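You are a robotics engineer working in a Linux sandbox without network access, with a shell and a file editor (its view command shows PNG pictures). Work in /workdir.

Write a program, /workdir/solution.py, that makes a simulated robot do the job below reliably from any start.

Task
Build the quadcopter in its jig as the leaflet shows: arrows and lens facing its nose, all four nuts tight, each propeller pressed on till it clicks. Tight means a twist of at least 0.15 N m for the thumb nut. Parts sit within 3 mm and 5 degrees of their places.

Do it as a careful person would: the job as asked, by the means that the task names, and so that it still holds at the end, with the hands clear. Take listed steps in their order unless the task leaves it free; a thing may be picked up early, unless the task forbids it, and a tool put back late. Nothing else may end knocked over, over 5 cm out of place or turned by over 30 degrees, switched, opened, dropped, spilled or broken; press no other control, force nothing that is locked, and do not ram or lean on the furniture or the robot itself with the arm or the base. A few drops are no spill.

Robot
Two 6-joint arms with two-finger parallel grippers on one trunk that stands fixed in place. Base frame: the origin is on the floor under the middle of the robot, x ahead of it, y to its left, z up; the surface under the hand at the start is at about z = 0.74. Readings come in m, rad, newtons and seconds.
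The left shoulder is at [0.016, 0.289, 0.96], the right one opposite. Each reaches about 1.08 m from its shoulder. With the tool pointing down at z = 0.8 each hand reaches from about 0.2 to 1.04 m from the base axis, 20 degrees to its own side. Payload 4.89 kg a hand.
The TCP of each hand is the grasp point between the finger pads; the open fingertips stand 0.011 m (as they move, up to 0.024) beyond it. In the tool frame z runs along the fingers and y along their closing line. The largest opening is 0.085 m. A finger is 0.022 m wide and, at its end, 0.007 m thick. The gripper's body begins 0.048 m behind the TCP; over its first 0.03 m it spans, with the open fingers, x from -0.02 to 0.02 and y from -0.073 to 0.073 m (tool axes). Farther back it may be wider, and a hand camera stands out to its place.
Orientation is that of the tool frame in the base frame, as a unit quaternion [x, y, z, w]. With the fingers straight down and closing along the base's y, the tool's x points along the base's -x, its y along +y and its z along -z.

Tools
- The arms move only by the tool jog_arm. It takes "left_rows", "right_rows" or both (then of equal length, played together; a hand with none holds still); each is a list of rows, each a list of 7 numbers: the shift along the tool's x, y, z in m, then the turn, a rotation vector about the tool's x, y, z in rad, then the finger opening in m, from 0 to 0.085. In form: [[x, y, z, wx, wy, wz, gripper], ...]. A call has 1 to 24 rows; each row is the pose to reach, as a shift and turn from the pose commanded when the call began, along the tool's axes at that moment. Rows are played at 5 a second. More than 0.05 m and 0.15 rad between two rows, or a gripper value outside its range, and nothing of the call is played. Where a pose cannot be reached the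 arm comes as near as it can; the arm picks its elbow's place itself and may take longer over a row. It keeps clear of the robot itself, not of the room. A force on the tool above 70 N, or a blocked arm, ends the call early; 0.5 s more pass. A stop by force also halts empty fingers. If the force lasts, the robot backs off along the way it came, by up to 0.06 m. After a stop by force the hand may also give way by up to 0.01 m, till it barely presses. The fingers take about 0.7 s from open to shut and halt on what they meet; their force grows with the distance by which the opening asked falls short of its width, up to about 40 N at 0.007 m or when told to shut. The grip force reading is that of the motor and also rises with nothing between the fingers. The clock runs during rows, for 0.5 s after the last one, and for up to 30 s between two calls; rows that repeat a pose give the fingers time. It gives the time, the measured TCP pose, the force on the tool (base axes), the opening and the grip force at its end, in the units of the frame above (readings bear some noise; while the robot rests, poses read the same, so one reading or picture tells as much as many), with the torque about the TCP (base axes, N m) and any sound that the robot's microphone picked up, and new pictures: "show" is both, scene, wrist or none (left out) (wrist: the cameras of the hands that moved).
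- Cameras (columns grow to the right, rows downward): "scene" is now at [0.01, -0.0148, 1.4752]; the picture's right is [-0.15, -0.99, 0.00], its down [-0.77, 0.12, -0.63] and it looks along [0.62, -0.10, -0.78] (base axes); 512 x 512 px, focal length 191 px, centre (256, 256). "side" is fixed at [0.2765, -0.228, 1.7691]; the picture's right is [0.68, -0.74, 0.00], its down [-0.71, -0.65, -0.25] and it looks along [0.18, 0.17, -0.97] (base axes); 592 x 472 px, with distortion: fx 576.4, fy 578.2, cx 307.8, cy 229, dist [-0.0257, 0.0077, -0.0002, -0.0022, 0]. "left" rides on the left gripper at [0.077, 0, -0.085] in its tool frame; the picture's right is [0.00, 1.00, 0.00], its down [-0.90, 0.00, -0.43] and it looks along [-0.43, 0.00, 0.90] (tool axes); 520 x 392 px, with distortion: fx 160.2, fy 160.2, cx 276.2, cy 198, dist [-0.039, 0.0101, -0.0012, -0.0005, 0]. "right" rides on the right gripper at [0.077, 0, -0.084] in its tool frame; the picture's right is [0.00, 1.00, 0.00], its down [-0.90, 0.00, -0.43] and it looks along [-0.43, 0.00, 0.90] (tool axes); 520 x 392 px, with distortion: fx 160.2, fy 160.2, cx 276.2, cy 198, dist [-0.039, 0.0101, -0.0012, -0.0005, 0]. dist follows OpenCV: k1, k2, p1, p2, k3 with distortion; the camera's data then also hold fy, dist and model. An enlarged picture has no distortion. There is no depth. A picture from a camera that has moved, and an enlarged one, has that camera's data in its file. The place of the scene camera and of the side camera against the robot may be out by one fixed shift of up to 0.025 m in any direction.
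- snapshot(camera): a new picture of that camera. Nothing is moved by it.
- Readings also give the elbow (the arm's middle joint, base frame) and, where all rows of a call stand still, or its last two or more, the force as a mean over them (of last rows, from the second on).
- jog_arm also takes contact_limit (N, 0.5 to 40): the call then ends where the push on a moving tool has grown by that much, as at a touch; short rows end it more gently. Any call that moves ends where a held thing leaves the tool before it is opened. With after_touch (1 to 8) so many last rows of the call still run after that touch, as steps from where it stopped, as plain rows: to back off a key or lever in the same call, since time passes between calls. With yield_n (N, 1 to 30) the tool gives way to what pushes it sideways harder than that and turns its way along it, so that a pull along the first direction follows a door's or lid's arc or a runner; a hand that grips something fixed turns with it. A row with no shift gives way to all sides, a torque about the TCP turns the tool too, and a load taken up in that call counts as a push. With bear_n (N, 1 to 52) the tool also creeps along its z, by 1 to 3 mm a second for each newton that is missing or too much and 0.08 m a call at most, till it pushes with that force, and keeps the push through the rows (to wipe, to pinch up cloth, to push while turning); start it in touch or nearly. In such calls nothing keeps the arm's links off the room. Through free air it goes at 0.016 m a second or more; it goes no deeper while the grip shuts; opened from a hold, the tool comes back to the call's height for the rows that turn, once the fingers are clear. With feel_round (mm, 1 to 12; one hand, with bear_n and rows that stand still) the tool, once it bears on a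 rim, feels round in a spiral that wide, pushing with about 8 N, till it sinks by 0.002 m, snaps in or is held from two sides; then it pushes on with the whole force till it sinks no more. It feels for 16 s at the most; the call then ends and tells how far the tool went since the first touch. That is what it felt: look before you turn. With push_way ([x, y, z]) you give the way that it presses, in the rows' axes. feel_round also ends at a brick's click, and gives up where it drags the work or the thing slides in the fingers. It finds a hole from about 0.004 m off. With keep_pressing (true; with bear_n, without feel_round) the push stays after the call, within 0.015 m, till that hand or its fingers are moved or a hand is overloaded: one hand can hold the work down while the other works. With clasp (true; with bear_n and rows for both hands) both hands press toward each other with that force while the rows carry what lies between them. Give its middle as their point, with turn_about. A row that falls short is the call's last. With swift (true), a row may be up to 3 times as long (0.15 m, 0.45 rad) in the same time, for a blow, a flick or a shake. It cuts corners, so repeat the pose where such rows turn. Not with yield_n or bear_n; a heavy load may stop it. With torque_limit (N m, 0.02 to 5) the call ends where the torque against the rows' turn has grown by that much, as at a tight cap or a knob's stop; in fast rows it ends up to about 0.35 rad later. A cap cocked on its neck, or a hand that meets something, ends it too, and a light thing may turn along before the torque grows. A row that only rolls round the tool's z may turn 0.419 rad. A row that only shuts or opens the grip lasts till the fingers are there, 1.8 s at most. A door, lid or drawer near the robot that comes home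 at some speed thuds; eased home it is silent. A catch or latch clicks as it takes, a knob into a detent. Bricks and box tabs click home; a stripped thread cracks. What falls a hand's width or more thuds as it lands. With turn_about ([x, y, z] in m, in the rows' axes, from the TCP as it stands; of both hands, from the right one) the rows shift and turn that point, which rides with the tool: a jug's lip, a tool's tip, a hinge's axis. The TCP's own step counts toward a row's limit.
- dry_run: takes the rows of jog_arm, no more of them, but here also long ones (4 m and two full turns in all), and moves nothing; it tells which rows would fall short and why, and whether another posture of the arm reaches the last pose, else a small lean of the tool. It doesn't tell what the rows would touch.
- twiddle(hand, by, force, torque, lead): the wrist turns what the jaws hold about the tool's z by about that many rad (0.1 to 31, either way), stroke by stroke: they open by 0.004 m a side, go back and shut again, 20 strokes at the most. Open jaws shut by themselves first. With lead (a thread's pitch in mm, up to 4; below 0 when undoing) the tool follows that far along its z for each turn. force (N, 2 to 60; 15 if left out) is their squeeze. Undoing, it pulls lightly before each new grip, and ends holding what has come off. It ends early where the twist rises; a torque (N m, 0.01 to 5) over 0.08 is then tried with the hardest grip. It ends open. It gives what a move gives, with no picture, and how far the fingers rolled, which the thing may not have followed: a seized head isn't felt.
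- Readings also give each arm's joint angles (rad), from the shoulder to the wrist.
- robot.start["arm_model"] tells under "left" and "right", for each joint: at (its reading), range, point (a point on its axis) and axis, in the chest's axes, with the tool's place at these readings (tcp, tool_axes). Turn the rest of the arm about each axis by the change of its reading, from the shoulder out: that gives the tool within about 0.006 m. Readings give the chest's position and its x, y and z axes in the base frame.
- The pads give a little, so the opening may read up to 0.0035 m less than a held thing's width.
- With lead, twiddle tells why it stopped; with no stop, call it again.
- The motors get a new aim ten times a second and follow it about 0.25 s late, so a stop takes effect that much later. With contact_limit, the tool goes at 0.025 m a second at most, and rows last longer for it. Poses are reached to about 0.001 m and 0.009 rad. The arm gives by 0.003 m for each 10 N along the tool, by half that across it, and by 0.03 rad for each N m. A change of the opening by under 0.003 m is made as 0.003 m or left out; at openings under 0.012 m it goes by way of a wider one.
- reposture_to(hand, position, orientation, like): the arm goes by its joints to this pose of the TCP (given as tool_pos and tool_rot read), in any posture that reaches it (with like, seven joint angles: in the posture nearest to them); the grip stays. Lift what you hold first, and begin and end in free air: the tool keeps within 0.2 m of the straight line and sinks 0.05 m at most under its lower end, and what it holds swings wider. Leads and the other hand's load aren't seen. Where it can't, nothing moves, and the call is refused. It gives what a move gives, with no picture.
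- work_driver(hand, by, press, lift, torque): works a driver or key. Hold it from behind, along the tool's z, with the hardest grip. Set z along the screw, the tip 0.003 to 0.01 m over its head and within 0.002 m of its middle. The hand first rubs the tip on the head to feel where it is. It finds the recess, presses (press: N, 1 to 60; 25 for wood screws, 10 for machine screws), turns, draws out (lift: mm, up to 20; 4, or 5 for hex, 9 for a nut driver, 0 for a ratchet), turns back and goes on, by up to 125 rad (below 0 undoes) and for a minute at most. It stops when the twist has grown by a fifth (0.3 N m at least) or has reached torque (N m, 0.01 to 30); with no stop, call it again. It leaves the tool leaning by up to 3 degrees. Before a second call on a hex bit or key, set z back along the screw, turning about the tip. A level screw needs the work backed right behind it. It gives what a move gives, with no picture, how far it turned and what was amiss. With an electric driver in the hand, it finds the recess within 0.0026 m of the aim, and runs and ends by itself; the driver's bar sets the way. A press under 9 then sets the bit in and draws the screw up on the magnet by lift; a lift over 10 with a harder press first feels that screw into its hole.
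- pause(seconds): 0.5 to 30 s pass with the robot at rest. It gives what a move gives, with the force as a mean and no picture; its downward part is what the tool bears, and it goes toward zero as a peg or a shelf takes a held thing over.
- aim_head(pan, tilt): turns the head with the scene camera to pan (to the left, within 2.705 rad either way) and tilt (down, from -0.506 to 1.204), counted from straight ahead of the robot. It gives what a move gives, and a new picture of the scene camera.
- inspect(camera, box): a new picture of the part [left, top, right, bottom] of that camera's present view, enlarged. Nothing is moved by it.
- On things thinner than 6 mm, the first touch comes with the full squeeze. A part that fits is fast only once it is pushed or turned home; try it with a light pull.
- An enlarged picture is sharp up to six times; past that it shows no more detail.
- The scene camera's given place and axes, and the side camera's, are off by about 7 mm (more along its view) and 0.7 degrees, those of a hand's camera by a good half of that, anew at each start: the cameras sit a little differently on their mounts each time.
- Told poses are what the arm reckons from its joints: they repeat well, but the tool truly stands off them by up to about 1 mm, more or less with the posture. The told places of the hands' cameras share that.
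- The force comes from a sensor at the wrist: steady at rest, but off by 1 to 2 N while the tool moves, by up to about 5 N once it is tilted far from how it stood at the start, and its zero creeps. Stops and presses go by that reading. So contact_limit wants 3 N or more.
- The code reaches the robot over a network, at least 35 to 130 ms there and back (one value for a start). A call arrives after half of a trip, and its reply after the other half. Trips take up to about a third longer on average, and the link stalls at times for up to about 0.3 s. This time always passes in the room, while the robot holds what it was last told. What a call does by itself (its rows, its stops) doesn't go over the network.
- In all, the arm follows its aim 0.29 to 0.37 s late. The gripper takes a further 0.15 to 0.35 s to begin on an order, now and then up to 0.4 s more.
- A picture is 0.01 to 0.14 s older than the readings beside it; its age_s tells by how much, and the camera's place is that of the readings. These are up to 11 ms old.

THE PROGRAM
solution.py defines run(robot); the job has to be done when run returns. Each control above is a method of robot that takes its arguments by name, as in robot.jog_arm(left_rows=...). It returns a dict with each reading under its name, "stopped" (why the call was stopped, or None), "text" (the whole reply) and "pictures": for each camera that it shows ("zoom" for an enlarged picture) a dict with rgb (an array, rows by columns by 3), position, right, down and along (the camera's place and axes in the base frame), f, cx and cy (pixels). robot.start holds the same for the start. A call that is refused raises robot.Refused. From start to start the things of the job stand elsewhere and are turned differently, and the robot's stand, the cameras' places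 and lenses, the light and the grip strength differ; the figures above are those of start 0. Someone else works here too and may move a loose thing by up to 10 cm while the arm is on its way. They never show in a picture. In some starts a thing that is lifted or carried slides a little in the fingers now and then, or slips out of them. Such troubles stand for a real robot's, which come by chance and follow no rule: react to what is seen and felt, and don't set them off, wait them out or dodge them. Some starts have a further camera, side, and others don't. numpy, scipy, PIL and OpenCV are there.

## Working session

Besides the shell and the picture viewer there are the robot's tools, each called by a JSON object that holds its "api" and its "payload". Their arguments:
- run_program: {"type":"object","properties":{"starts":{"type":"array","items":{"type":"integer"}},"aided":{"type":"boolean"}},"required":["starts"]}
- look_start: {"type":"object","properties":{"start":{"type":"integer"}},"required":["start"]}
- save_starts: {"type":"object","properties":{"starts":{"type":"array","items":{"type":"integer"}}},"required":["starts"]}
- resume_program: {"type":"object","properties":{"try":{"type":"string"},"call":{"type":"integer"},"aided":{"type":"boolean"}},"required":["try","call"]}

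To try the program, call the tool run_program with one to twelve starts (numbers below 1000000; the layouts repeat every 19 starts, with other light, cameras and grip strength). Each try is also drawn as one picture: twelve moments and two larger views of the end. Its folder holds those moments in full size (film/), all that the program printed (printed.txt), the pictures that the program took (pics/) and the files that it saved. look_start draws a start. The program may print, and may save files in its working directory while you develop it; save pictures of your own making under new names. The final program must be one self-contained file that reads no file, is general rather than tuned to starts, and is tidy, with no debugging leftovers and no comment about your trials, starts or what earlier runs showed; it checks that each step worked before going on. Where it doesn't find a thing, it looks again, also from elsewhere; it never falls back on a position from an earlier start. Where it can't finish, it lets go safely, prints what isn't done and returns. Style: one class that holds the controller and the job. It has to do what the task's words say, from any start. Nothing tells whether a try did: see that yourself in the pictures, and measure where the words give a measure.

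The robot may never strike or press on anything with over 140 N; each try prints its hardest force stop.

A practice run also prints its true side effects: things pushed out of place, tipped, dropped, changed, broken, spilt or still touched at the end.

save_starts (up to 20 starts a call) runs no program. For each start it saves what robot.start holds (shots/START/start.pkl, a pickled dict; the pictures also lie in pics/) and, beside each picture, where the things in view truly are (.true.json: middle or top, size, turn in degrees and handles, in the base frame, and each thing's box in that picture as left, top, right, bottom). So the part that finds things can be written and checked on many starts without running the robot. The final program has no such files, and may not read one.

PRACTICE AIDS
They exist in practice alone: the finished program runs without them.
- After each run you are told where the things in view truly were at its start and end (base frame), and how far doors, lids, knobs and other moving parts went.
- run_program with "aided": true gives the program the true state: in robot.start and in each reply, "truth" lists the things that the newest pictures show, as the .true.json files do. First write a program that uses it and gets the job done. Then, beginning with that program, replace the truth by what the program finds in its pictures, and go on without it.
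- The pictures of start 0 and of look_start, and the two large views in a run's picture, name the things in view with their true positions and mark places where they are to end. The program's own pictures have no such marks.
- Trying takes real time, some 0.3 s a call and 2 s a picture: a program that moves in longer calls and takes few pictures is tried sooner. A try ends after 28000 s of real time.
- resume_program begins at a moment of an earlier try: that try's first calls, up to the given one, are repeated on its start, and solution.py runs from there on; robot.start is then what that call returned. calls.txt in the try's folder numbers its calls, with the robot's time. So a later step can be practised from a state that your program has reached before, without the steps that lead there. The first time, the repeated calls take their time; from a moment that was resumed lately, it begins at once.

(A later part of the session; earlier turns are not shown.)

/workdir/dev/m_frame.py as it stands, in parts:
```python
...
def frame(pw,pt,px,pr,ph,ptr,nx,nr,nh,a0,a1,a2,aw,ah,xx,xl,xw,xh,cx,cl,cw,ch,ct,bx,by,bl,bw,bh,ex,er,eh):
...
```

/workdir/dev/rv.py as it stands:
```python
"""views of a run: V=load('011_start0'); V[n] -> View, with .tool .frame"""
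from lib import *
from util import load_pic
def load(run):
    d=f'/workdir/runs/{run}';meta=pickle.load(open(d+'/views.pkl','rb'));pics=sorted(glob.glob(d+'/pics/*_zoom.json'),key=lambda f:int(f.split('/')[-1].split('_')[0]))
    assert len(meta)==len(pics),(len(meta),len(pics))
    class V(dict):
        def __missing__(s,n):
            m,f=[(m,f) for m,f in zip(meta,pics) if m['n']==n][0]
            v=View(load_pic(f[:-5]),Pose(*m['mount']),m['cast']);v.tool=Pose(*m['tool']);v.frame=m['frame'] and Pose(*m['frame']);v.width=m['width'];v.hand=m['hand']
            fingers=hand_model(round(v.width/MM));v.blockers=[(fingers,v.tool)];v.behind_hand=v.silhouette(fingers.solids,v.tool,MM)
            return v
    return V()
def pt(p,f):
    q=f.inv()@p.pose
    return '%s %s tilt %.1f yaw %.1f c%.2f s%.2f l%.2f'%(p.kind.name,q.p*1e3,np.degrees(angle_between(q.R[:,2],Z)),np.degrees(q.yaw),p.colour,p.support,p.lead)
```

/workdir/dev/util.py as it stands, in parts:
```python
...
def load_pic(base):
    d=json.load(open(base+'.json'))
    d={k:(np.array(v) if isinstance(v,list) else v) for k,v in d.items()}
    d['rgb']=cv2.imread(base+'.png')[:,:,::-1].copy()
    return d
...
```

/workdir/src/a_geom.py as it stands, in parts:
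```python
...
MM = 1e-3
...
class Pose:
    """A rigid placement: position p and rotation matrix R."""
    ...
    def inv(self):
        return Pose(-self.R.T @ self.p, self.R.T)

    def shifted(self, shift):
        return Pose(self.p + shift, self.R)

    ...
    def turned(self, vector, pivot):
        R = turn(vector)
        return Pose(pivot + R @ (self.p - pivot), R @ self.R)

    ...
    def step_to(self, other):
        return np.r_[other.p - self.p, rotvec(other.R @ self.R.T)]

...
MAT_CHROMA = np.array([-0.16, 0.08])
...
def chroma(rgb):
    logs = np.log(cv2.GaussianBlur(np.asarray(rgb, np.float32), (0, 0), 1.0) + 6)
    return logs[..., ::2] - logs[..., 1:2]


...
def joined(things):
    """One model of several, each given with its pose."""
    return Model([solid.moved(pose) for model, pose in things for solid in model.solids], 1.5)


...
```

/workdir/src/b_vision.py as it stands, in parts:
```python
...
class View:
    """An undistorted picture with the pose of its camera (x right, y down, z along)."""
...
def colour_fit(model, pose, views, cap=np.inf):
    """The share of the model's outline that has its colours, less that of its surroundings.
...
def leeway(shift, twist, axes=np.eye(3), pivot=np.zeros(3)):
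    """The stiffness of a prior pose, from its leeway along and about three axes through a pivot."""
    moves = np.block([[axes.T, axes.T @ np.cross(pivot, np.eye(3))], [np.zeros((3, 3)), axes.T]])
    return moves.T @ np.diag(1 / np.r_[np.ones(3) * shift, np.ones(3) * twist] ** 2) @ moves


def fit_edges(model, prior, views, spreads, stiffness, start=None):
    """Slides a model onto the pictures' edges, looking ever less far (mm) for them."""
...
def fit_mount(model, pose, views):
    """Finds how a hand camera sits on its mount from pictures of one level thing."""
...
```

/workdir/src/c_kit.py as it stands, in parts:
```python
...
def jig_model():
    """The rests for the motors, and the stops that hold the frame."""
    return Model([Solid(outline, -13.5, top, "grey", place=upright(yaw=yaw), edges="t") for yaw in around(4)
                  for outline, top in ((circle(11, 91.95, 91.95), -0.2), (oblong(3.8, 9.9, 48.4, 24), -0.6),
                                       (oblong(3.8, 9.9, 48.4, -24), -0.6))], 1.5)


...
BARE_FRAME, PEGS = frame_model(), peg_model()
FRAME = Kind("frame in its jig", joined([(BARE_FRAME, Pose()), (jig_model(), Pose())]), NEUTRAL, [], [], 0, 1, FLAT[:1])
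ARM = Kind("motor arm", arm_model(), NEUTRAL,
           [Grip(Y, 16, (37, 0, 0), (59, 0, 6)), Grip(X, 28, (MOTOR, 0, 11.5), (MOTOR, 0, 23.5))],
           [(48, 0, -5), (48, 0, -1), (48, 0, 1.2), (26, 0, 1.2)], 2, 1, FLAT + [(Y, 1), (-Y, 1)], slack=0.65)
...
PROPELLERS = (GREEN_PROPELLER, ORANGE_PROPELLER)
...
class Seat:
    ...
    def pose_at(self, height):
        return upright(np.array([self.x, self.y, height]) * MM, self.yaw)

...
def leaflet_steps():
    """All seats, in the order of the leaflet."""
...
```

```bash
cd /workdir; for r in runs/019_start* runs/018_start*; do echo -n "$r: "; awk '/^.*== /{c=($0 ~ /camera/)} c && /lowered/' $r/log.txt | sed 's/.*lowered to//' | cut -c1-60 | tr '\n' '|'; echo; done
```

```text
runs/019_start192:  -1.4 (rest 0.0) F[0.9 0.9 4.1] w23.9 g37|
runs/019_start194:  -1.3 (rest 0.0) F[ 2.4 -0.1  2.9] w24.2 g31|
runs/019_start195:  -1.9 (rest 0.0) F[ 1.  -0.2  3.7] w23.9 g34|
runs/019_start197:  -1.4 (rest 0.0) F[ 0.2 -0.5  3.3] w24.0 g23|
runs/019_start198:  -1.1 (rest 0.0) F[-0.7  0.9  6.5] w23.9 g31|
runs/019_start200:  6.1 (rest 0.0) F[ 1.  -0.3  1.1] w24.0 g28| -3.4 (rest 0.0) F[3.8 1.4 7.8] w24.0 g28|
runs/019_start202:  6.4 (rest 0.0) F[ 1.  -0.2  0.5] w23.9 g35| -1.6 (rest 0.0) F[-0.7 -0.7  5.5] w23.9 g35|
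runs/019_start203:  -1.6 (rest 0.0) F[-0.7 -0.5  4.5] w24.0 g32|
runs/019_start204:  6.5 (rest 0.0) F[-0.6  0.   1. ] w24.0 g30| -2.3 (rest 0.0) F[-1.5 -0.1  3.5] w24.0 g30|
runs/019_start206:  5.8 (rest 0.0) F[-0.3 -0.8 -0.3] w24.0 g39| -4.0 (rest 0.0) F[ 5.7 -4.4  8.3] w24.0 g39|
runs/019_start207:  -1.3 (rest 0.0) F[ 2.3 -1.   5.5] w24.0 g25|
runs/019_start221:  5.9 (rest 0.0) F[-0.3  0.3  1.4] w24.0 g29| 4.9 (rest 0.0) F[-2.5 -0.2  4.3] w24.0 g29| 5.2 (rest 0.0) F[1.2 0.3 0.1] w24.0 g29| -2.4 (rest 0.0) F[-0.3 -0.2  3.9] w24.0 g29|
runs/018_start153:  6.1 (rest 0.0) F[0.1 0.7 2.8] w24.0 g32| -2.3 (rest 0.0) F[0.  0.8 3.6] w24.0 g33|
runs/018_start155:  6.6 (rest 0.0) F[-0.5  0.   1.8] w24.1 g28| -2.5 (rest 0.0) F[-1.   0.3  3.7] w24.1 g28|
runs/018_start156:  -0.7 (rest 0.0) F[2.1 0.2 5.8] w24.0 g30|
runs/018_start158:  -0.6 (rest 0.0) F[1.1 0.1 2. ] w23.9 g24|
runs/018_start159:  -1.6 (rest 0.0) F[ 0.3 -1.1  3.9] w24.0 g23|
runs/018_start163:  -1.6 (rest 0.0) F[ 0.6 -0.3  3.1] w24.1 g38|
runs/018_start164:  6.5 (rest 0.0) F[ 0.4 -0.5  1.5] w24.1 g38| 5.1 (rest 0.0) F[ 2.2 -0.1  0.4] w24.1 g38| -1.3 (rest 0.0) F[ 2.6 -1.   4.2] w24.1 g39|
runs/018_start166:  6.5 (rest 0.0) F[1.2 0.3 0.6] w24.0 g38| -1.4 (rest 0.0) F[ 3.6 -0.9 11.6] w24.0 g37|
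runs/018_start169:  -1.3 (rest 0.0) F[ 2.7 -0.6  3.6] w24.0 g36|
runs/018_start170:  -1.5 (rest 0.0) F[ 3.9 -0.3  1.6] w24.1 g32|
runs/018_start183:  -1.3 (rest 0.0) F[1.  0.  2.7] w23.9 g30|
runs/018_start188:  6.4 (rest 0.0) F[ 0.2 -0.4  1.4] w24.1 g36| 5.7 (rest 0.0) F[-1.   0.1  4.8] w24.1 g37| 6.5 (rest 0.0) F[ 0.3 -0.3  1.4] w24.1 g37| -2.2 (rest 0.0) F[-1.2 -1.8  3.9] w24.1 g37|
```

```bash
cd /workdir; sed -n 235,310p src/c_kit.py | head -30; for s in 190 205; do echo == $s; sed -n '1,3p' runs/020_start$s/calls.txt | cut -c1-200;  done; grep -n "" runs/020_start190/calls.txt | sed -n '296,360p' | cut -c1-170
```

```text
                and self.kind.turn_between(pose, home) < share * np.radians(4.5))


def leaflet_steps():
    """All seats, in the order of the leaflet."""
    names = ["front left", "front right", "rear right", "rear left"]
    posts = [(name, 27 * sx, 27 * sy, np.arctan2(sy, sx)) for name, (sx, sy) in zip(names, CORNERS)]
    arms = [Seat(f"{name} arm", ARM, x, y, 0, 43.3, 0, yaw) for name, x, y, yaw in posts]
    return (arms
            + [Seat("speed controller", ESC, 0, 0, 0, 23, 0), Seat("flight controller", CONTROLLER, 0, 0, 8.7, 23, 8.7),
               Seat("camera", CAMERA, 55, 0, 0, 8, 0)]
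            + [Seat(f"{name} sleeve", SLEEVE, x, y, 6, 43.3, 6) for name, x, y, _ in posts]
            + [Seat("top plate", PLATE, 0, 0, 31, 43.3, 31)]
            + [Seat(f"{name} nut", NUT, x, y, 34, 43.3, 38.2) for name, x, y, _ in posts]
            + [Seat(f"{name} propeller", kind, 91.85 * np.sign(x), 91.85 * np.sign(y), 25.6, 33, 30.6, yaw, arm)
               for (name, x, y, yaw), kind, arm in zip(posts, PROPELLERS * 2, arms)])


@dataclass(eq=False)
class Part:
    kind: Kind
    pose: Pose
    colour: float = 1.0     # how well the pictures' colours
    support: float = 1.0    # and edges agree with it
    lead: float = 1.0       # by how much it beats the best other orientation
    tries: int = 0

    @property
    def merit(self):
        return self.colour + self.support
== 190
1 1.7 s jog_arm
2 4.6 s jog_arm
3 5.8 s aim_head
== 205
1 3.0 s jog_arm
2 4.8 s jog_arm
3 6.0 s aim_head
296:296 430.3 s dry_run
297:297 435.4 s jog_arm
298:298 435.5 s inspect
299:299 435.9 s inspect
300:300 436.1 s dry_run
301:301 436.2 s dry_run
302:302 441.7 s jog_arm
303:303 443.4 s jog_arm
304:304 443.4 s inspect
305:305 444.7 s dry_run
306:306 450.2 s jog_arm
307:307 452.1 s jog_arm
308:308 452.1 s inspect
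309:309 453.8 s dry_run
310:310 455.3 s jog_arm
311:311 457.8 s jog_arm
312:312 458.9 s jog_arm
313:313 459.8 s jog_arm
314:314 461.1 s jog_arm
315:315 463.2 s jog_arm
316:316 463.3 s inspect
317:317 465.0 s jog_arm
318:318 470.5 s jog_arm
319:319 470.6 s inspect
320:320 471.9 s jog_arm
321:321 472.8 s jog_arm
322:322 477.0 s jog_arm
323:323 494.9 s jog_arm
324:324 497.2 s jog_arm
325:325 498.9 s jog_arm
326:326 499.0 s inspect
327:327 501.4 s jog_arm
328:328 501.5 s inspect
329:329 505.9 s dry_run
330:330 507.8 s jog_arm
331:331 507.9 s inspect
332:332 508.2 s inspect
333:333 509.1 s dry_run
334:334 510.6 s jog_arm
335:335 510.6 s inspect
336:336 512.1 s dry_run
337:337 514.2 s jog_arm
338:338 516.7 s jog_arm
339:339 517.8 s jog_arm
340:340 518.7 s jog_arm
341:341 519.6 s jog_arm
342:342 520.9 s jog_arm
343:343 522.4 s jog_arm
344:344 522.5 s inspect
345:345 524.2 s jog_arm
346:346 526.4 s jog_arm
347:347 526.4 s inspect
348:348 527.8 s jog_arm
349:349 528.6 s jog_arm
350:350 532.9 s jog_arm
351:351 534.9 s jog_arm
352:352 536.5 s jog_arm
353:353 536.6 s inspect
354:354 538.6 s jog_arm
355:355 538.6 s inspect
356:356 543.2 s dry_run
357:357 545.5 s jog_arm
358:358 545.6 s inspect
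359:359 545.9 s inspect
360:360 546.6 s dry_run
```

```bash
cd /workdir; cat dev/t_tilt.py; cat dev/t_work2.py; cat dev/tw_bump.py; sed -n 1,120p dev/trace.py | cut -c1-170 | head -60
```

```text
from rv import *
import json,sys
run=sys.argv[1];jig=np.array(eval(sys.argv[2]));tmax=float(sys.argv[3])
fs=sorted(glob.glob(f'/workdir/runs/{run}/pics/*_zoom.json'),key=lambda f:int(f.split('/')[-1].split('_')[0]))
ins=[c for c in (l.split() for l in open(f'/workdir/runs/{run}/calls.txt')) if c[3]=='inspect']
ims=[]
for f,c in zip(fs,ins):
    d=json.load(open(f));p=np.array(d['position'])
    if abs(p[2]-1.0265)<0.002 and 340<d['f']<380 and float(c[1])<tmax:
        v=View(load_pic(f[:-5]));u=v.pixels(np.r_[jig,.7675]);r=int(.062*v.scale(np.r_[jig,.7675]));a,b=np.round(u).astype(int)
        im=cv2.resize(np.ascontiguousarray(v.rgb[b-r:b+r,a-r:a+r,::-1]).astype(np.uint8),(340,340),interpolation=cv2.INTER_CUBIC)
        cv2.putText(im,f'c{c[0]} {c[1]}s',(3,14),0,.5,(0,255,255),1);ims.append(im)
while len(ims)%5: ims.append(ims[0]*0)
cv2.imwrite('../view/m.png',np.vstack([np.hstack(ims[i:i+5]) for i in range(0,len(ims),5)]))
from rv import *
import re
class Fake(QuadcopterBuilder):
    def __init__(s): s.loose=[];s.seats=leaflet_steps();s.hand=type('H',(),{'viewpoint':lambda *a:None})()
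    def travel(s,*a,**k):pass
    def look(s,*a): return s.v
for run in sys.argv[1:]:
    V=load(run);F=Fake();L=open(f'/workdir/runs/{run}/log.txt').read().split('\n');name=None;n=0;T=0
    for l in L:
        if ' == ' in l: name=l.split('== ')[1]
        if ' WORK ' in l:
            k=[s.name for s in F.seats].index(name)+(l is [x for x in L if ' WORK ' in x][-1])
            for i,s in enumerate(F.seats): s.pose=s.pose_at(s.height) if i<k else None
            F.v=V[int(l.split()[1][1:])];F.hand.frame=F.v.frame;t=time.time();arms=[a for a in F.seats[:4] if a.pose];st=F.measure_work(arms);T+=time.time()-t;n+=1
            new=np.r_[st[:2]*1e3,[1e3*a.pose_at(0).inv()(a.pose(X*MOTOR*MM))[1] for a in arms]]
            old=np.array([float(x) for x in re.findall(r'-?\d+\.\d*',l[l.index('WORK')+7:])])
            if len(old)!=len(new) or np.abs(old-new).max()>.5: print(run[4:],l.split()[1],k,new,'old',old)
    print(run,n,'%.1f s each'%(T/n))
def TWEAK(B):
    L = {0: (0.51, -0.12), 1: (0.46, -0.02), 2: (0.51, 0.03), 3: (0.51, -0.07), 4: (0.46, -0.12), 5: (0.46, -0.07), 6: (0.51, -0.02), 7: (0.46, 0.03), 8: (0.56, -0.02), 9: (0.51, -0.07), 10: (0.51, -0.07), 11: (0.51, 0.03), 12: (0.41, -0.12), 13: (0.51, -0.12), 14: (0.46, 0.03), 15: (0.51, 0.03), 16: (0.41, -0.02), 17: (0.46, 0.08), 18: (0.46, -0.02)}
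    rng = np.random.default_rng(int(abs(B.readings["right_tool_pos"][0]) * 1e4))
    def bump(s, r, seat, part):
        f = s.hand.frame; lay = min(L, key=lambda k: np.linalg.norm(f.p[:2] - L[k]))
        if lay not in BUMP or seat.name not in ("rear left arm", "camera", "rear left sleeve", "top plate") or getattr(seat, "bumped", 0): return
        seat.bumped = 1; k = rng.integers(4); way = turn(Z * (k * np.pi / 2 + rng.uniform(-.3, .3))) @ X * rng.uniform(.003, .006)
        sx, sy = -np.sign(way[0] + 1e-9), -np.sign(way[1] + 1e-9)
        tool = pointing_down(f(np.array([-27 * sx, -27 * sy, 35.5 + reach(5)]) * MM), 0)
        s.approach(tool, 0.02); s.set_fingers(0); s.shift(Z * .0045, .002, hold=1); s.shift(way, .002, hold=1); s.shift(-Z * .002, .002, hold=1); s.set_fingers(.02); s.shift(Z * .04, .01)
        _say("  BUMP", way * 1e3)
    _wrap("fasten", bump)
BUMP = (0,)


# ================================================================ development trace
import time as _time, pickle as _pickle, traceback as _tb
np.set_printoptions(linewidth=200, precision=1, suppress=True)
class _T:
    log = None; B = None; n = 0; views = []; depth = 0
def _say(*a):
    t = _T.B.readings['time_s'] if _T.B else 0
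    print('%6.1f c%-4d %s' % (t, _T.n, ' ' * _T.depth + ' '.join(str(x) for x in a)), file=_T.log, flush=True)
def _pp(pose):
    f = _T.B.hand.frame or Pose(); q = f.inv() @ pose
    return '[%.1f %.1f %.1f] tilt %.1f yaw %.1f' % (*(q.p * 1e3), np.degrees(angle_between(q.R[:, 2], Z)), np.degrees(q.yaw))
def _pt(p): return '%s %s c%.2f s%.2f l%.2f' % (p.kind.name, _pp(p.pose), p.colour, p.support, p.lead) if p else 'None'
def _pl(p):
    if not p: return 'None'
    g = p.grasp
    return 'cost %.1f %s w%.0f open %.0f tilt %.0f head %.2f tip %s -> %s tilt %.0f head %.2f' % (p.cost, 'fit' if p.fits else 'MAT', p.grip.width, p.opening * 1e3,
        np.degrees(angle_between(p.pick.R[:, 2], -Z)), _T.B.hand.heading(p.pick), g(Z * reach(p.grip.width) * MM) * 1e3, _pp(p.target), np.degrees(angle_between((p.target
def _shot(view, items, tag):
    im = (255 * (view.rgb / 255.) ** .8).astype(np.uint8).copy()
    for model, pose in items:
        for p in np.clip(view.pixels(pose(model.points[model.visible(pose.inv()(view.camera.p))])), -999, 999):
            cv2.circle(im, (int(round(p[0] * 16)), int(round(p[1] * 16))), 12, (255, 0, 255), -1, cv2.LINE_AA, 4)
    cv2.imwrite('s%04d_%s.jpg' % (view.n, tag.replace(' ', '_')), im[::-1, ::-1, ::-1], [1, 85])
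def _wrap(name, after=None, before=None):
    f = getattr(QuadcopterBuilder, name)
    def g(s, *a, **k):
        if before: before(s, *a, **k)
        try: r = f(s, *a, **k)
        except Setback as e:
            if not getattr(e, 'said', 0): _say('!! SETBACK in', name, ':', e); e.said = 1
            raise
        if after: after(s, r, *a, **k)
        return r
    setattr(QuadcopterBuilder, name, g)
def _state(s):
    h = s.hand.name; r = s.readings
    return 'F%s w%.1f g%.0f' % (np.array(r[h + '_force']), s.width * 1e3, r[h + '_gripper_force'])
def _call(s, r, control, **k):
    _T.n += 1
    extra = [l for l in r['text'].split('\n') if l and not l.startswith(('left_', 'right_', 'time', 'chest', 'head', 'truth', 'every row')) and 'joints allow a turn' not 
    extra = [l.replace('the force on the tool changed by as much as was asked; the commanded pose now lies on the row\'s line, as far along as the tool got', 'touch') for
    opts = {a: b for a, b in k.items() if not a.endswith('rows') and a != 'hand'}
    if control != 'inspect' and (extra or 'bear_n' in k):
        f = s.hand.frame or Pose()
        _say('   #', control, opts, '|'.join(extra)[:330], 'tip z %.1f' % ((s.tool.p[2] - f.p[2]) * 1e3 - reach(s.width * 1e3)), _state(s))
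def _look(s, v, *a):
    v.n = _T.n; _T.last = v
    _T.views.append(dict(n=_T.n, hand=s.hand.name, tool=(s.tool.p, s.tool.R), width=s.width, mount=(s.hand.mount.p, s.hand.mount.R), cast=s.hand.cast,
                         frame=s.hand.frame and (s.hand.frame.p, s.hand.frame.R)))
def _reloc(s, r, part, views):
    _say('  reloc', len(views), _pt(_T.found)); _shot(views[-1], [(part.kind.model, part.pose)], 'loc ' + part.kind.name)
def _load(s, ok, lifted=True):
    L = s.hand.load; v = _T.last; d = _T.held.step_to(L.held)
    _say('  inhand' if lifted else '  gripped', 'd', d[:3] * 1e3, np.degrees(d[3:]), 'own c%.2f s%.2f' % (colour_fit(L.part.kind.model, s.tool @ L.held, [v]),
         fit_edges(L.part.kind.model, s.tool @ L.held, [v], (.4,), leeway(1e-5, 1e-5))[1]), '' if lifted else _state(s))
    _shot(v, [(L.part.kind.model, s.tool @ L.held)], ('held ' if lifted else 'grip ') + L.part.kind.name)
def _exam(s, ok, seat, p, share):
    if share < 1 or ok: _say('  examine', 'OK' if ok else 'DOUBT', _pt(p), 'd', (p.pose.p - (s.hand.frame @ seat.pose_at(seat.height)).p) * 1e3)
```

```bash
cd /workdir; cat dev/rv.py; grep -n "def fit_edges" -A48 src/b_vision.py | cut -c1-160; grep -n "def leeway" -A12 src/b_vision.py; grep -n "def fit_mount" -A28 src/b_vision.py
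```

```text
"""views of a run: V=load('011_start0'); V[n] -> View, with .tool .frame"""
from lib import *
from util import load_pic
def load(run):
    d=f'/workdir/runs/{run}';meta=pickle.load(open(d+'/views.pkl','rb'));pics=sorted(glob.glob(d+'/pics/*_zoom.json'),key=lambda f:int(f.split('/')[-1].split('_')[0]))
    assert len(meta)==len(pics),(len(meta),len(pics))
    class V(dict):
        def __missing__(s,n):
            m,f=[(m,f) for m,f in zip(meta,pics) if m['n']==n][0]
            v=View(load_pic(f[:-5]),Pose(*m['mount']),m['cast']);v.tool=Pose(*m['tool']);v.frame=m['frame'] and Pose(*m['frame']);v.width=m['width'];v.hand=m['hand']
            fingers=hand_model(round(v.width/MM));v.blockers=[(fingers,v.tool)];v.behind_hand=v.silhouette(fingers.solids,v.tool,MM)
            return v
    return V()
def pt(p,f):
    q=f.inv()@p.pose
    return '%s %s tilt %.1f yaw %.1f c%.2f s%.2f l%.2f'%(p.kind.name,q.p*1e3,np.degrees(angle_between(q.R[:,2],Z)),np.degrees(q.yaw),p.colour,p.support,p.lead)
252:def fit_edges(model, prior, views, spreads, stiffness, start=None):
253-    """Slides a model onto the pictures' edges, looking ever less far (mm) for them."""
254-    pose, support = start or prior, 0.0
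255-    for spread in spreads:
256-        searches = [EdgeSearch(view, model, pose, spread * MM) for view in views]
257-        step, support = solve_edges([(s, s.jacobian(pose.p)) for s in searches if s.count],
258-                                    stiffness, prior.step_to(pose))
259-        pose = pose.nudged(step)
260-    return pose, support
261-
262-
263-def fit_mount(model, pose, views):
264-    """Finds how a hand camera sits on its mount from pictures of one level thing."""
265-    mount, support = Pose(), 0.0
266-    stiffness = np.diag(1 / np.array([0.01] * 3 + [0.002, 0.002, 0.05] + [0.004] * 3 + [0.008] * 3) ** 2)
267-    for spread in (6, 5, 4, 3, 2, 1.5, 1, 0.6, 0.4, 0.3, 0.2):
268-        terms = []
269-        for view in views:
270-            view.camera = view.told @ mount
271-            search = EdgeSearch(view, model, pose, spread * MM)
272-            if search.count:
273-                moved = -search.jacobian(view.camera.p)
274-                terms.append((search, np.c_[search.jacobian(pose.p), moved[:, :3] @ view.told.R,
275-                                            moved[:, 3:] @ view.told.R]))
276-        away = np.r_[0, 0, 0, np.cross(Z, pose.R[:, 2]), Pose().step_to(mount)]
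277-        step, support = solve_edges(terms, stiffness, away)
278-        pose, mount = pose.nudged(step[:6]), mount.nudged(step[6:])
279-    return mount, pose, support
280-
281-
246:def leeway(shift, twist, axes=np.eye(3), pivot=np.zeros(3)):
247-    """The stiffness of a prior pose, from its leeway along and about three axes through a pivot."""
248-    moves = np.block([[axes.T, axes.T @ np.cross(pivot, np.eye(3))], [np.zeros((3, 3)), axes.T]])
249-    return moves.T @ np.diag(1 / np.r_[np.ones(3) * shift, np.ones(3) * twist] ** 2) @ moves
250-
251-
252-def fit_edges(model, prior, views, spreads, stiffness, start=None):
253-    """Slides a model onto the pictures' edges, looking ever less far (mm) for them."""
254-    pose, support = start or prior, 0.0
255-    for spread in spreads:
256-        searches = [EdgeSearch(view, model, pose, spread * MM) for view in views]
257-        step, support = solve_edges([(s, s.jacobian(pose.p)) for s in searches if s.count],
258-                                    stiffness, prior.step_to(pose))
263:def fit_mount(model, pose, views):
264-    """Finds how a hand camera sits on its mount from pictures of one level thing."""
265-    mount, support = Pose(), 0.0
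266-    stiffness = np.diag(1 / np.array([0.01] * 3 + [0.002, 0.002, 0.05] + [0.004] * 3 + [0.008] * 3) ** 2)
267-    for spread in (6, 5, 4, 3, 2, 1.5, 1, 0.6, 0.4, 0.3, 0.2):
268-        terms = []
269-        for view in views:
270-            view.camera = view.told @ mount
271-            search = EdgeSearch(view, model, pose, spread * MM)
272-            if search.count:
273-                moved = -search.jacobian(view.camera.p)
274-                terms.append((search, np.c_[search.jacobian(pose.p), moved[:, :3] @ view.told.R,
275-                                            moved[:, 3:] @ view.told.R]))
276-        away = np.r_[0, 0, 0, np.cross(Z, pose.R[:, 2]), Pose().step_to(mount)]
277-        step, support = solve_edges(terms, stiffness, away)
278-        pose, mount = pose.nudged(step[:6]), mount.nudged(step[6:])
279-    return mount, pose, support
280-
281-
```

```bash
cd /workdir; sed -n 1,75p src/a_geom.py | grep -n "class Pose" -A62 | cut -c1-130; grep -n "class View" -A22 src/b_vision.py | cut -c1-150
```

```text
55:class Pose:
56-    """A rigid placement: position p and rotation matrix R."""
57-
58-    def __init__(self, p=(0, 0, 0), R=None):
59-        self.p = np.array(p, float)
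60-        self.R = np.eye(3) if R is None else np.array(R, float)
61-
62-    def __matmul__(self, other):
63-        return Pose(self.p + self.R @ other.p, self.R @ other.R)
64-
65-    def __call__(self, points):
66-        return np.asarray(points, float) @ self.R.T + self.p
67-
68-    def inv(self):
69-        return Pose(-self.R.T @ self.p, self.R.T)
70-
71-    def shifted(self, shift):
72-        return Pose(self.p + shift, self.R)
73-
74-    def backed(self, distance):
75-        """Drawn back along its own z."""
3:class View:
4-    """An undistorted picture with the pose of its camera (x right, y down, z along)."""
5-
6-    def __init__(self, picture, mount=None, cast=(0, 0)):
7-        axes = np.stack([picture["right"], picture["down"], picture["along"]], 1)
8-        self.told = Pose(picture["position"], Rotation.from_matrix(axes).as_matrix())
9-        self.camera = self.told @ (mount or Pose())
10-        self.f = float(picture["f"])
11-        self.centre = np.array([picture["cx"], picture["cy"]], float) - 0.5
12-        self.rgb = np.asarray(picture["rgb"])
13-        self.size = np.array(self.rgb.shape[1::-1])
14-        self.tone = cv2.GaussianBlur(np.sqrt(self.rgb.astype(np.float32) / 255), (0, 0), 0.9)
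15-        self.cast = np.asarray(cast)
16-        self.blockers = []
17-        self.behind_hand = np.zeros(self.size[::-1], bool)
18-
19-    @cached_property
20-    def colours(self):
21-        """Each pixel's colour, allowing for shade, glare and overexposure."""
22-        tint = chroma(self.rgb) - self.cast
23-        cell = np.clip(tint * 100 + 200.5, 0, 399).astype(int)
24-        colours = COLOUR_TABLE[cell[..., 0], cell[..., 1]]
25-        light = 255 * self.tone ** 2
```

```bash
cd /workdir/dev; cat > fin.py <<'E'
"""measure_work views of a final-build run, with a calibration redone offline"""
from rv import *
import json
def work_views(run,jig):
    fs=sorted(glob.glob(f'/workdir/runs/{run}/pics/*_zoom.json'),key=lambda f:int(f.split('/')[-1].split('_')[0]))
    ins=[c for c in (l.split() for l in open(f'/workdir/runs/{run}/calls.txt')) if c[3]=='inspect']
    js=[json.load(open(f)) for f in fs]
    # calibration quadruples: a wide view from .3 followed by three close ones aimed at the frame
    J=np.r_[jig,.7775];cal=[]
    def aim(d):
        p=np.array(d['position']);a=np.array(d['along']);return np.linalg.norm(np.cross(J-p,a)),np.linalg.norm(J-p)
    for i in range(len(js)-3):
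        A=[aim(d) for d in js[i:i+4]]
        if A[0][1]>.26 and all(a[0]<.03 for a in A[1:]) and abs(A[1][1]-.18)<.015 and abs(A[2][1]-.2)<.015 and abs(A[3][1]-.19)<.015: cal.append(i)
    hands=[]
    for i in cal[:2]:
        vs=[View(load_pic(f[:-5])) for f in fs[i:i+4]]
        cast=np.median(chroma(vs[0].rgb).reshape(-1,2),0)-MAT_CHROMA
        m,fr,s=fit_mount(FRAME.model,Pose(np.r_[jig,.7675]),vs)
        hands.append((m,fr,cast,js[i]['f']/1))
    out=[]
    for f,c,d in zip(fs,ins,js):
        p=np.array(d['position'])
        if abs(p[2]-1.0265)<0.002 and 340<d['f']<380:
            best=None
            for m,fr,cast,_ in hands:
                v=View(load_pic(f[:-5]),m,cast);v.frame=fr;v.n=int(c[0]);v.t=float(c[1])
                s=fit_edges(jig_model(),fr,[v],(.4,.3),leeway(1e-5,1e-5))[1]+fit_edges(BARE_FRAME,fr,[v],(.4,.3),leeway(1e-5,1e-5))[1]
                if best is None or s>best[0]: best=(s,v)
            out.append(best[1])
    return out
if __name__=='__main__':
    for run,jig in (('020_start190',(.51,-.12)),('020_start205',(.51,.03))):
        vs=work_views(run,np.array(jig));print(run,[(v.n,v.t) for v in vs][:20], vs[0].frame.p)
E
timeout 500 python fin.py
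```

```text
Traceback (most recent call last):
  File "/workdir/dev/fin.py", line 34, in <module>
    vs=work_views(run,np.array(jig));print(run,[(v.n,v.t) for v in vs][:20], vs[0].frame.p)
  File "/workdir/dev/fin.py", line 30, in work_views
    out.append(best[1])
               ~~~~^^^
TypeError: 'NoneType' object is not subscriptable
```

```bash
cd /workdir/dev; python - <<'E'
import glob,json,numpy as np
fs=sorted(glob.glob('/workdir/runs/020_start190/pics/*_zoom.json'),key=lambda f:int(f.split('/')[-1].split('_')[0]))
J=np.array([.51,-.12,.7775])
for i,f in enumerate(fs[:45]):
    d=json.load(open(f));p=np.array(d['position']);a=np.array(d['along'])
    x=np.linalg.norm(np.cross(J-p,a))
    if np.linalg.norm(J-p)<.33 and x<.12: print(i,round(x,3),round(np.linalg.norm(J-p),3),round(d['f']),d.get('camera'),list(d)[:12] if i==0 else '')
E
```

```text
1 0.02 0.182 522 None 
2 0.029 0.202 578 None 
3 0.065 0.192 515 None 
4 0.099 0.317 336 None 
5 0.099 0.317 931 None 
6 0.099 0.317 931 None 
7 0.099 0.317 923 None 
8 0.099 0.317 941 None 
9 0.099 0.317 957 None 
10 0.099 0.317 920 None 
11 0.099 0.317 613 None 
12 0.099 0.317 655 None 
13 0.099 0.317 572 None 
14 0.099 0.317 689 None 
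22 0.019 0.188 524 None 
23 0.034 0.207 583 None 
24 0.066 0.198 520 None 
25 0.101 0.317 326 None 
26 0.101 0.318 680 None 
27 0.101 0.317 748 None 
28 0.101 0.317 813 None 
29 0.101 0.317 873 None 
30 0.101 0.317 947 None 
37 0.088 0.25 332 None 
44 0.088 0.248 345 None 
```

```bash
cd /workdir/dev; sed -i 's/all(a\[0\]<.03 for a in A\[1:\])/all(a[0]<.08 for a in A[1:])/' fin.py; timeout 550 python fin.py
```

```text
020_start190 [(101, 135.4), (124, 171.6), (269, 388.5), (295, 427.3), (355, 538.6), (383, 578.9), (468, 702.1), (477, 711.4), (500, 748.0), (523, 783.3), (547, 820.1), (569, 854.9), (592, 891.4), (617, 930.4), (639, 967.1), (663, 1005.1), (685, 1041.1), (709, 1078.7), (733, 1115.7), (756, 1152.9)] [ 0.51 -0.12  0.77]
020_start205 [(77, 105.7), (103, 145.4), (131, 191.0), (170, 268.7), (200, 310.7), (230, 363.5), (257, 406.3), (281, 444.9), (337, 549.1), (365, 594.0), (390, 632.6), (417, 677.2), (444, 727.2), (469, 765.0), (499, 807.6), (508, 818.3), (532, 861.2), (555, 899.4), (579, 938.4), (602, 976.6)] [0.51 0.03 0.76]
```

```bash
cd /workdir/dev; cat > t_tilt2.py <<'E'
from fin import *
import sys
def stack_of(k):
    seats=leaflet_steps()
    return joined([(BARE_FRAME,Pose())]+[(s.kind.model,s.pose_at(s.height)) for s in seats[:k] if s.kind not in (ARM,*PROPELLERS)]),[s for s in seats[:min(k,4)]]
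def probe(v,k,fingers=[]):
    home=v.frame;stack,arms=stack_of(k)
    v.blockers=fingers+[(ARM.model,home@a.pose_at(0)) for a in arms]
    out=[]
    def go(g,st,name):
        p,s=fit_edges(stack,g,[v],(2,1.5,1,.6,.4),st);q=home.inv()@p
        out.append((s+.25*colour_fit(stack,p,[v]),name,q))
    go(home,leeway([2*MM,2*MM,.1*MM],[.001,.001,.02]),'flat')
    st=leeway([2*MM,2*MM,1*MM],[.02,.02,.02])
    go(home,st,'free')
    for n,o in zip('+x +y -x -y'.split(),(X,Y,-X,-Y)):
        go(home.turned(np.cross(o,Z)*.045,home(-o*.04)).shifted(o*MM),st,n)
    f=out[0];b=max(out[1:],key=lambda o:o[0])
    r=lambda q:'p%s tilt%s'%(np.round(q.p*1e3,1),np.round(np.degrees(Pose().step_to(q)[3:]),1))
    return 'k%d flat %.2f %s | %s %.2f %s | free %.2f %s'%(k,f[0],np.round(f[2].p[:2]*1e3,1),b[1],b[0],r(b[2]),out[1][0],r(out[1][2]))
if __name__=='__main__':
    for run,jig,ks in (('020_start190',(.51,-.12),{124:2,269:5,295:6,355:7,383:8,468:11,500:12,523:12}),('020_start205',(.51,.03),{170:3,200:4,230:4,257:5,281:6,337:7,365:8,390:9,417:10,444:11,469:12,499:12})):
        for v in work_views(run,np.array(jig)):
            if v.n in ks: print(run[-3:],v.n,probe(v,ks[v.n]),flush=True)
E
timeout 570 python t_tilt2.py
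```

```text
190 124 k2 flat 0.59 [0.3 0.2] | free 0.59 p[0.4 0.2 0.2] tilt[-0.2 -0.2  0. ] | free 0.59 p[0.4 0.2 0.2] tilt[-0.2 -0.2  0. ]
190 269 k5 flat 0.49 [0.6 0.2] | -y 0.50 p[0.5 0.  1.2] tilt[-0.7  0.   0.3] | free 0.49 p[0.7 0.1 0.2] tilt[-0.2 -0.2  0.2]
190 295 k6 flat 0.48 [0.4 0.4] | free 0.48 p[ 0.4  0.4 -0.1] tilt[ 0.  -0.1  0.1] | free 0.48 p[ 0.4  0.4 -0.1] tilt[ 0.  -0.1  0.1]
190 355 k7 flat 0.40 [ 0.4 -0. ] | -x 0.42 p[-0.5  0.1  2. ] tilt[0.2 1.9 0.1] | free 0.42 p[-0.2  0.   1. ] tilt[0.1 1.4 0.1]
190 383 k8 flat 0.39 [0.1 0. ] | -x 0.42 p[-0.6  0.2  1.9] tilt[0.3 1.8 0.1] | free 0.42 p[-0.4  0.1  1. ] tilt[0.2 1.3 0.1]
190 468 k11 flat 0.32 [-0.   0.5] | -x 0.38 p[-0.7  0.4  1.3] tilt[-0.4  2.2  0.1] | free 0.37 p[-0.6  0.4  0.8] tilt[-0.4  1.7  0.2]
190 500 k12 flat 0.47 [0.7 0.5] | -y 0.54 p[-0.6  0.3  1.7] tilt[-0.6  1.9  0.2] | free 0.54 p[-0.5  0.4  1.1] tilt[-0.3  1.9  0.2]
190 523 k12 flat 0.47 [0.4 0.7] | -y 0.52 p[-0.9  0.5  1.6] tilt[-0.6  2.   0.2] | free 0.52 p[-0.8  0.6  1. ] tilt[-0.2  1.9  0.2]
205 170 k3 flat 0.54 [-0.7  0.6] | +x 0.54 p[-0.7  0.5  1.1] tilt[-0.1 -0.3 -0.3] | free 0.54 p[-0.7  0.6  0.4] tilt[-0.1 -0.1 -0.3]
205 200 k4 flat 0.51 [-0.1 -0. ] | -y 0.52 p[-0.3 -0.2  1.1] tilt[-0.4  0.2 -0.3] | free 0.51 p[-0.1 -0.   0.2] tilt[-0.   0.  -0.3]
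205 230 k4 flat 0.42 [-0.1 -0.2] | free 0.42 p[-0.1 -0.2  0.2] tilt[ 0.1 -0.  -0.3] | free 0.42 p[-0.1 -0.2  0.2] tilt[ 0.1 -0.  -0.3]
205 257 k5 flat 0.49 [-0.1  0.2] | free 0.49 p[-0.1  0.2 -0. ] tilt[-0.1 -0.  -0.3] | free 0.49 p[-0.1  0.2 -0. ] tilt[-0.1 -0.  -0.3]
205 281 k6 flat 0.46 [-0.2  0.4] | free 0.46 p[-0.1  0.3  0. ] tilt[-0.1 -0.  -0.3] | free 0.46 p[-0.1  0.3  0. ] tilt[-0.1 -0.  -0.3]
205 337 k7 flat 0.39 [-0.4 -0.2] | -y 0.42 p[-1.1 -0.5  2. ] tilt[-1.1  1.4  0.7] | free 0.41 p[-1.  -0.3  1.3] tilt[-0.4  1.2  0.7]
205 365 k8 flat 0.39 [-0.2 -0.1] | -y 0.42 p[-1.  -0.4  1.7] tilt[-0.8  1.6  0.7] | free 0.41 p[-0.9 -0.2  1.1] tilt[-0.3  1.5  0.6]
205 390 k9 flat 0.37 [-0.1  0.2] | -x 0.40 p[-1.1  0.2  1.9] tilt[ 0.  2. -0.] | free 0.40 p[-0.8  0.2  0.9] tilt[ 0.   1.4 -0. ]
205 417 k10 flat 0.38 [-0.2  0.1] | -x 0.41 p[-1.2  0.1  1.9] tilt[0.1 2.  0. ] | free 0.40 p[-0.9  0.1  1. ] tilt[0.1 1.4 0. ]
205 444 k11 flat 0.37 [-0.1  0.2] | -x 0.39 p[-1.   0.2  1.8] tilt[ 0.1  1.9 -0. ] | free 0.39 p[-0.7  0.3  0.9] tilt[ 0.1  1.3 -0. ]
205 469 k12 flat 0.30 [-0.1  0.4] | -x 0.34 p[-1.   0.5  1.7] tilt[0.2 2.  0.1] | free 0.33 p[-0.7  0.5  0.8] tilt[0.2 1.3 0.1]
205 499 k12 flat 0.50 [0.3 0.3] | -x 0.56 p[-0.9  0.3  1.7] tilt[-0.   2.2  0.1] | free 0.56 p[-0.6  0.3  0.9] tilt[-0.1  1.9  0.1]
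```

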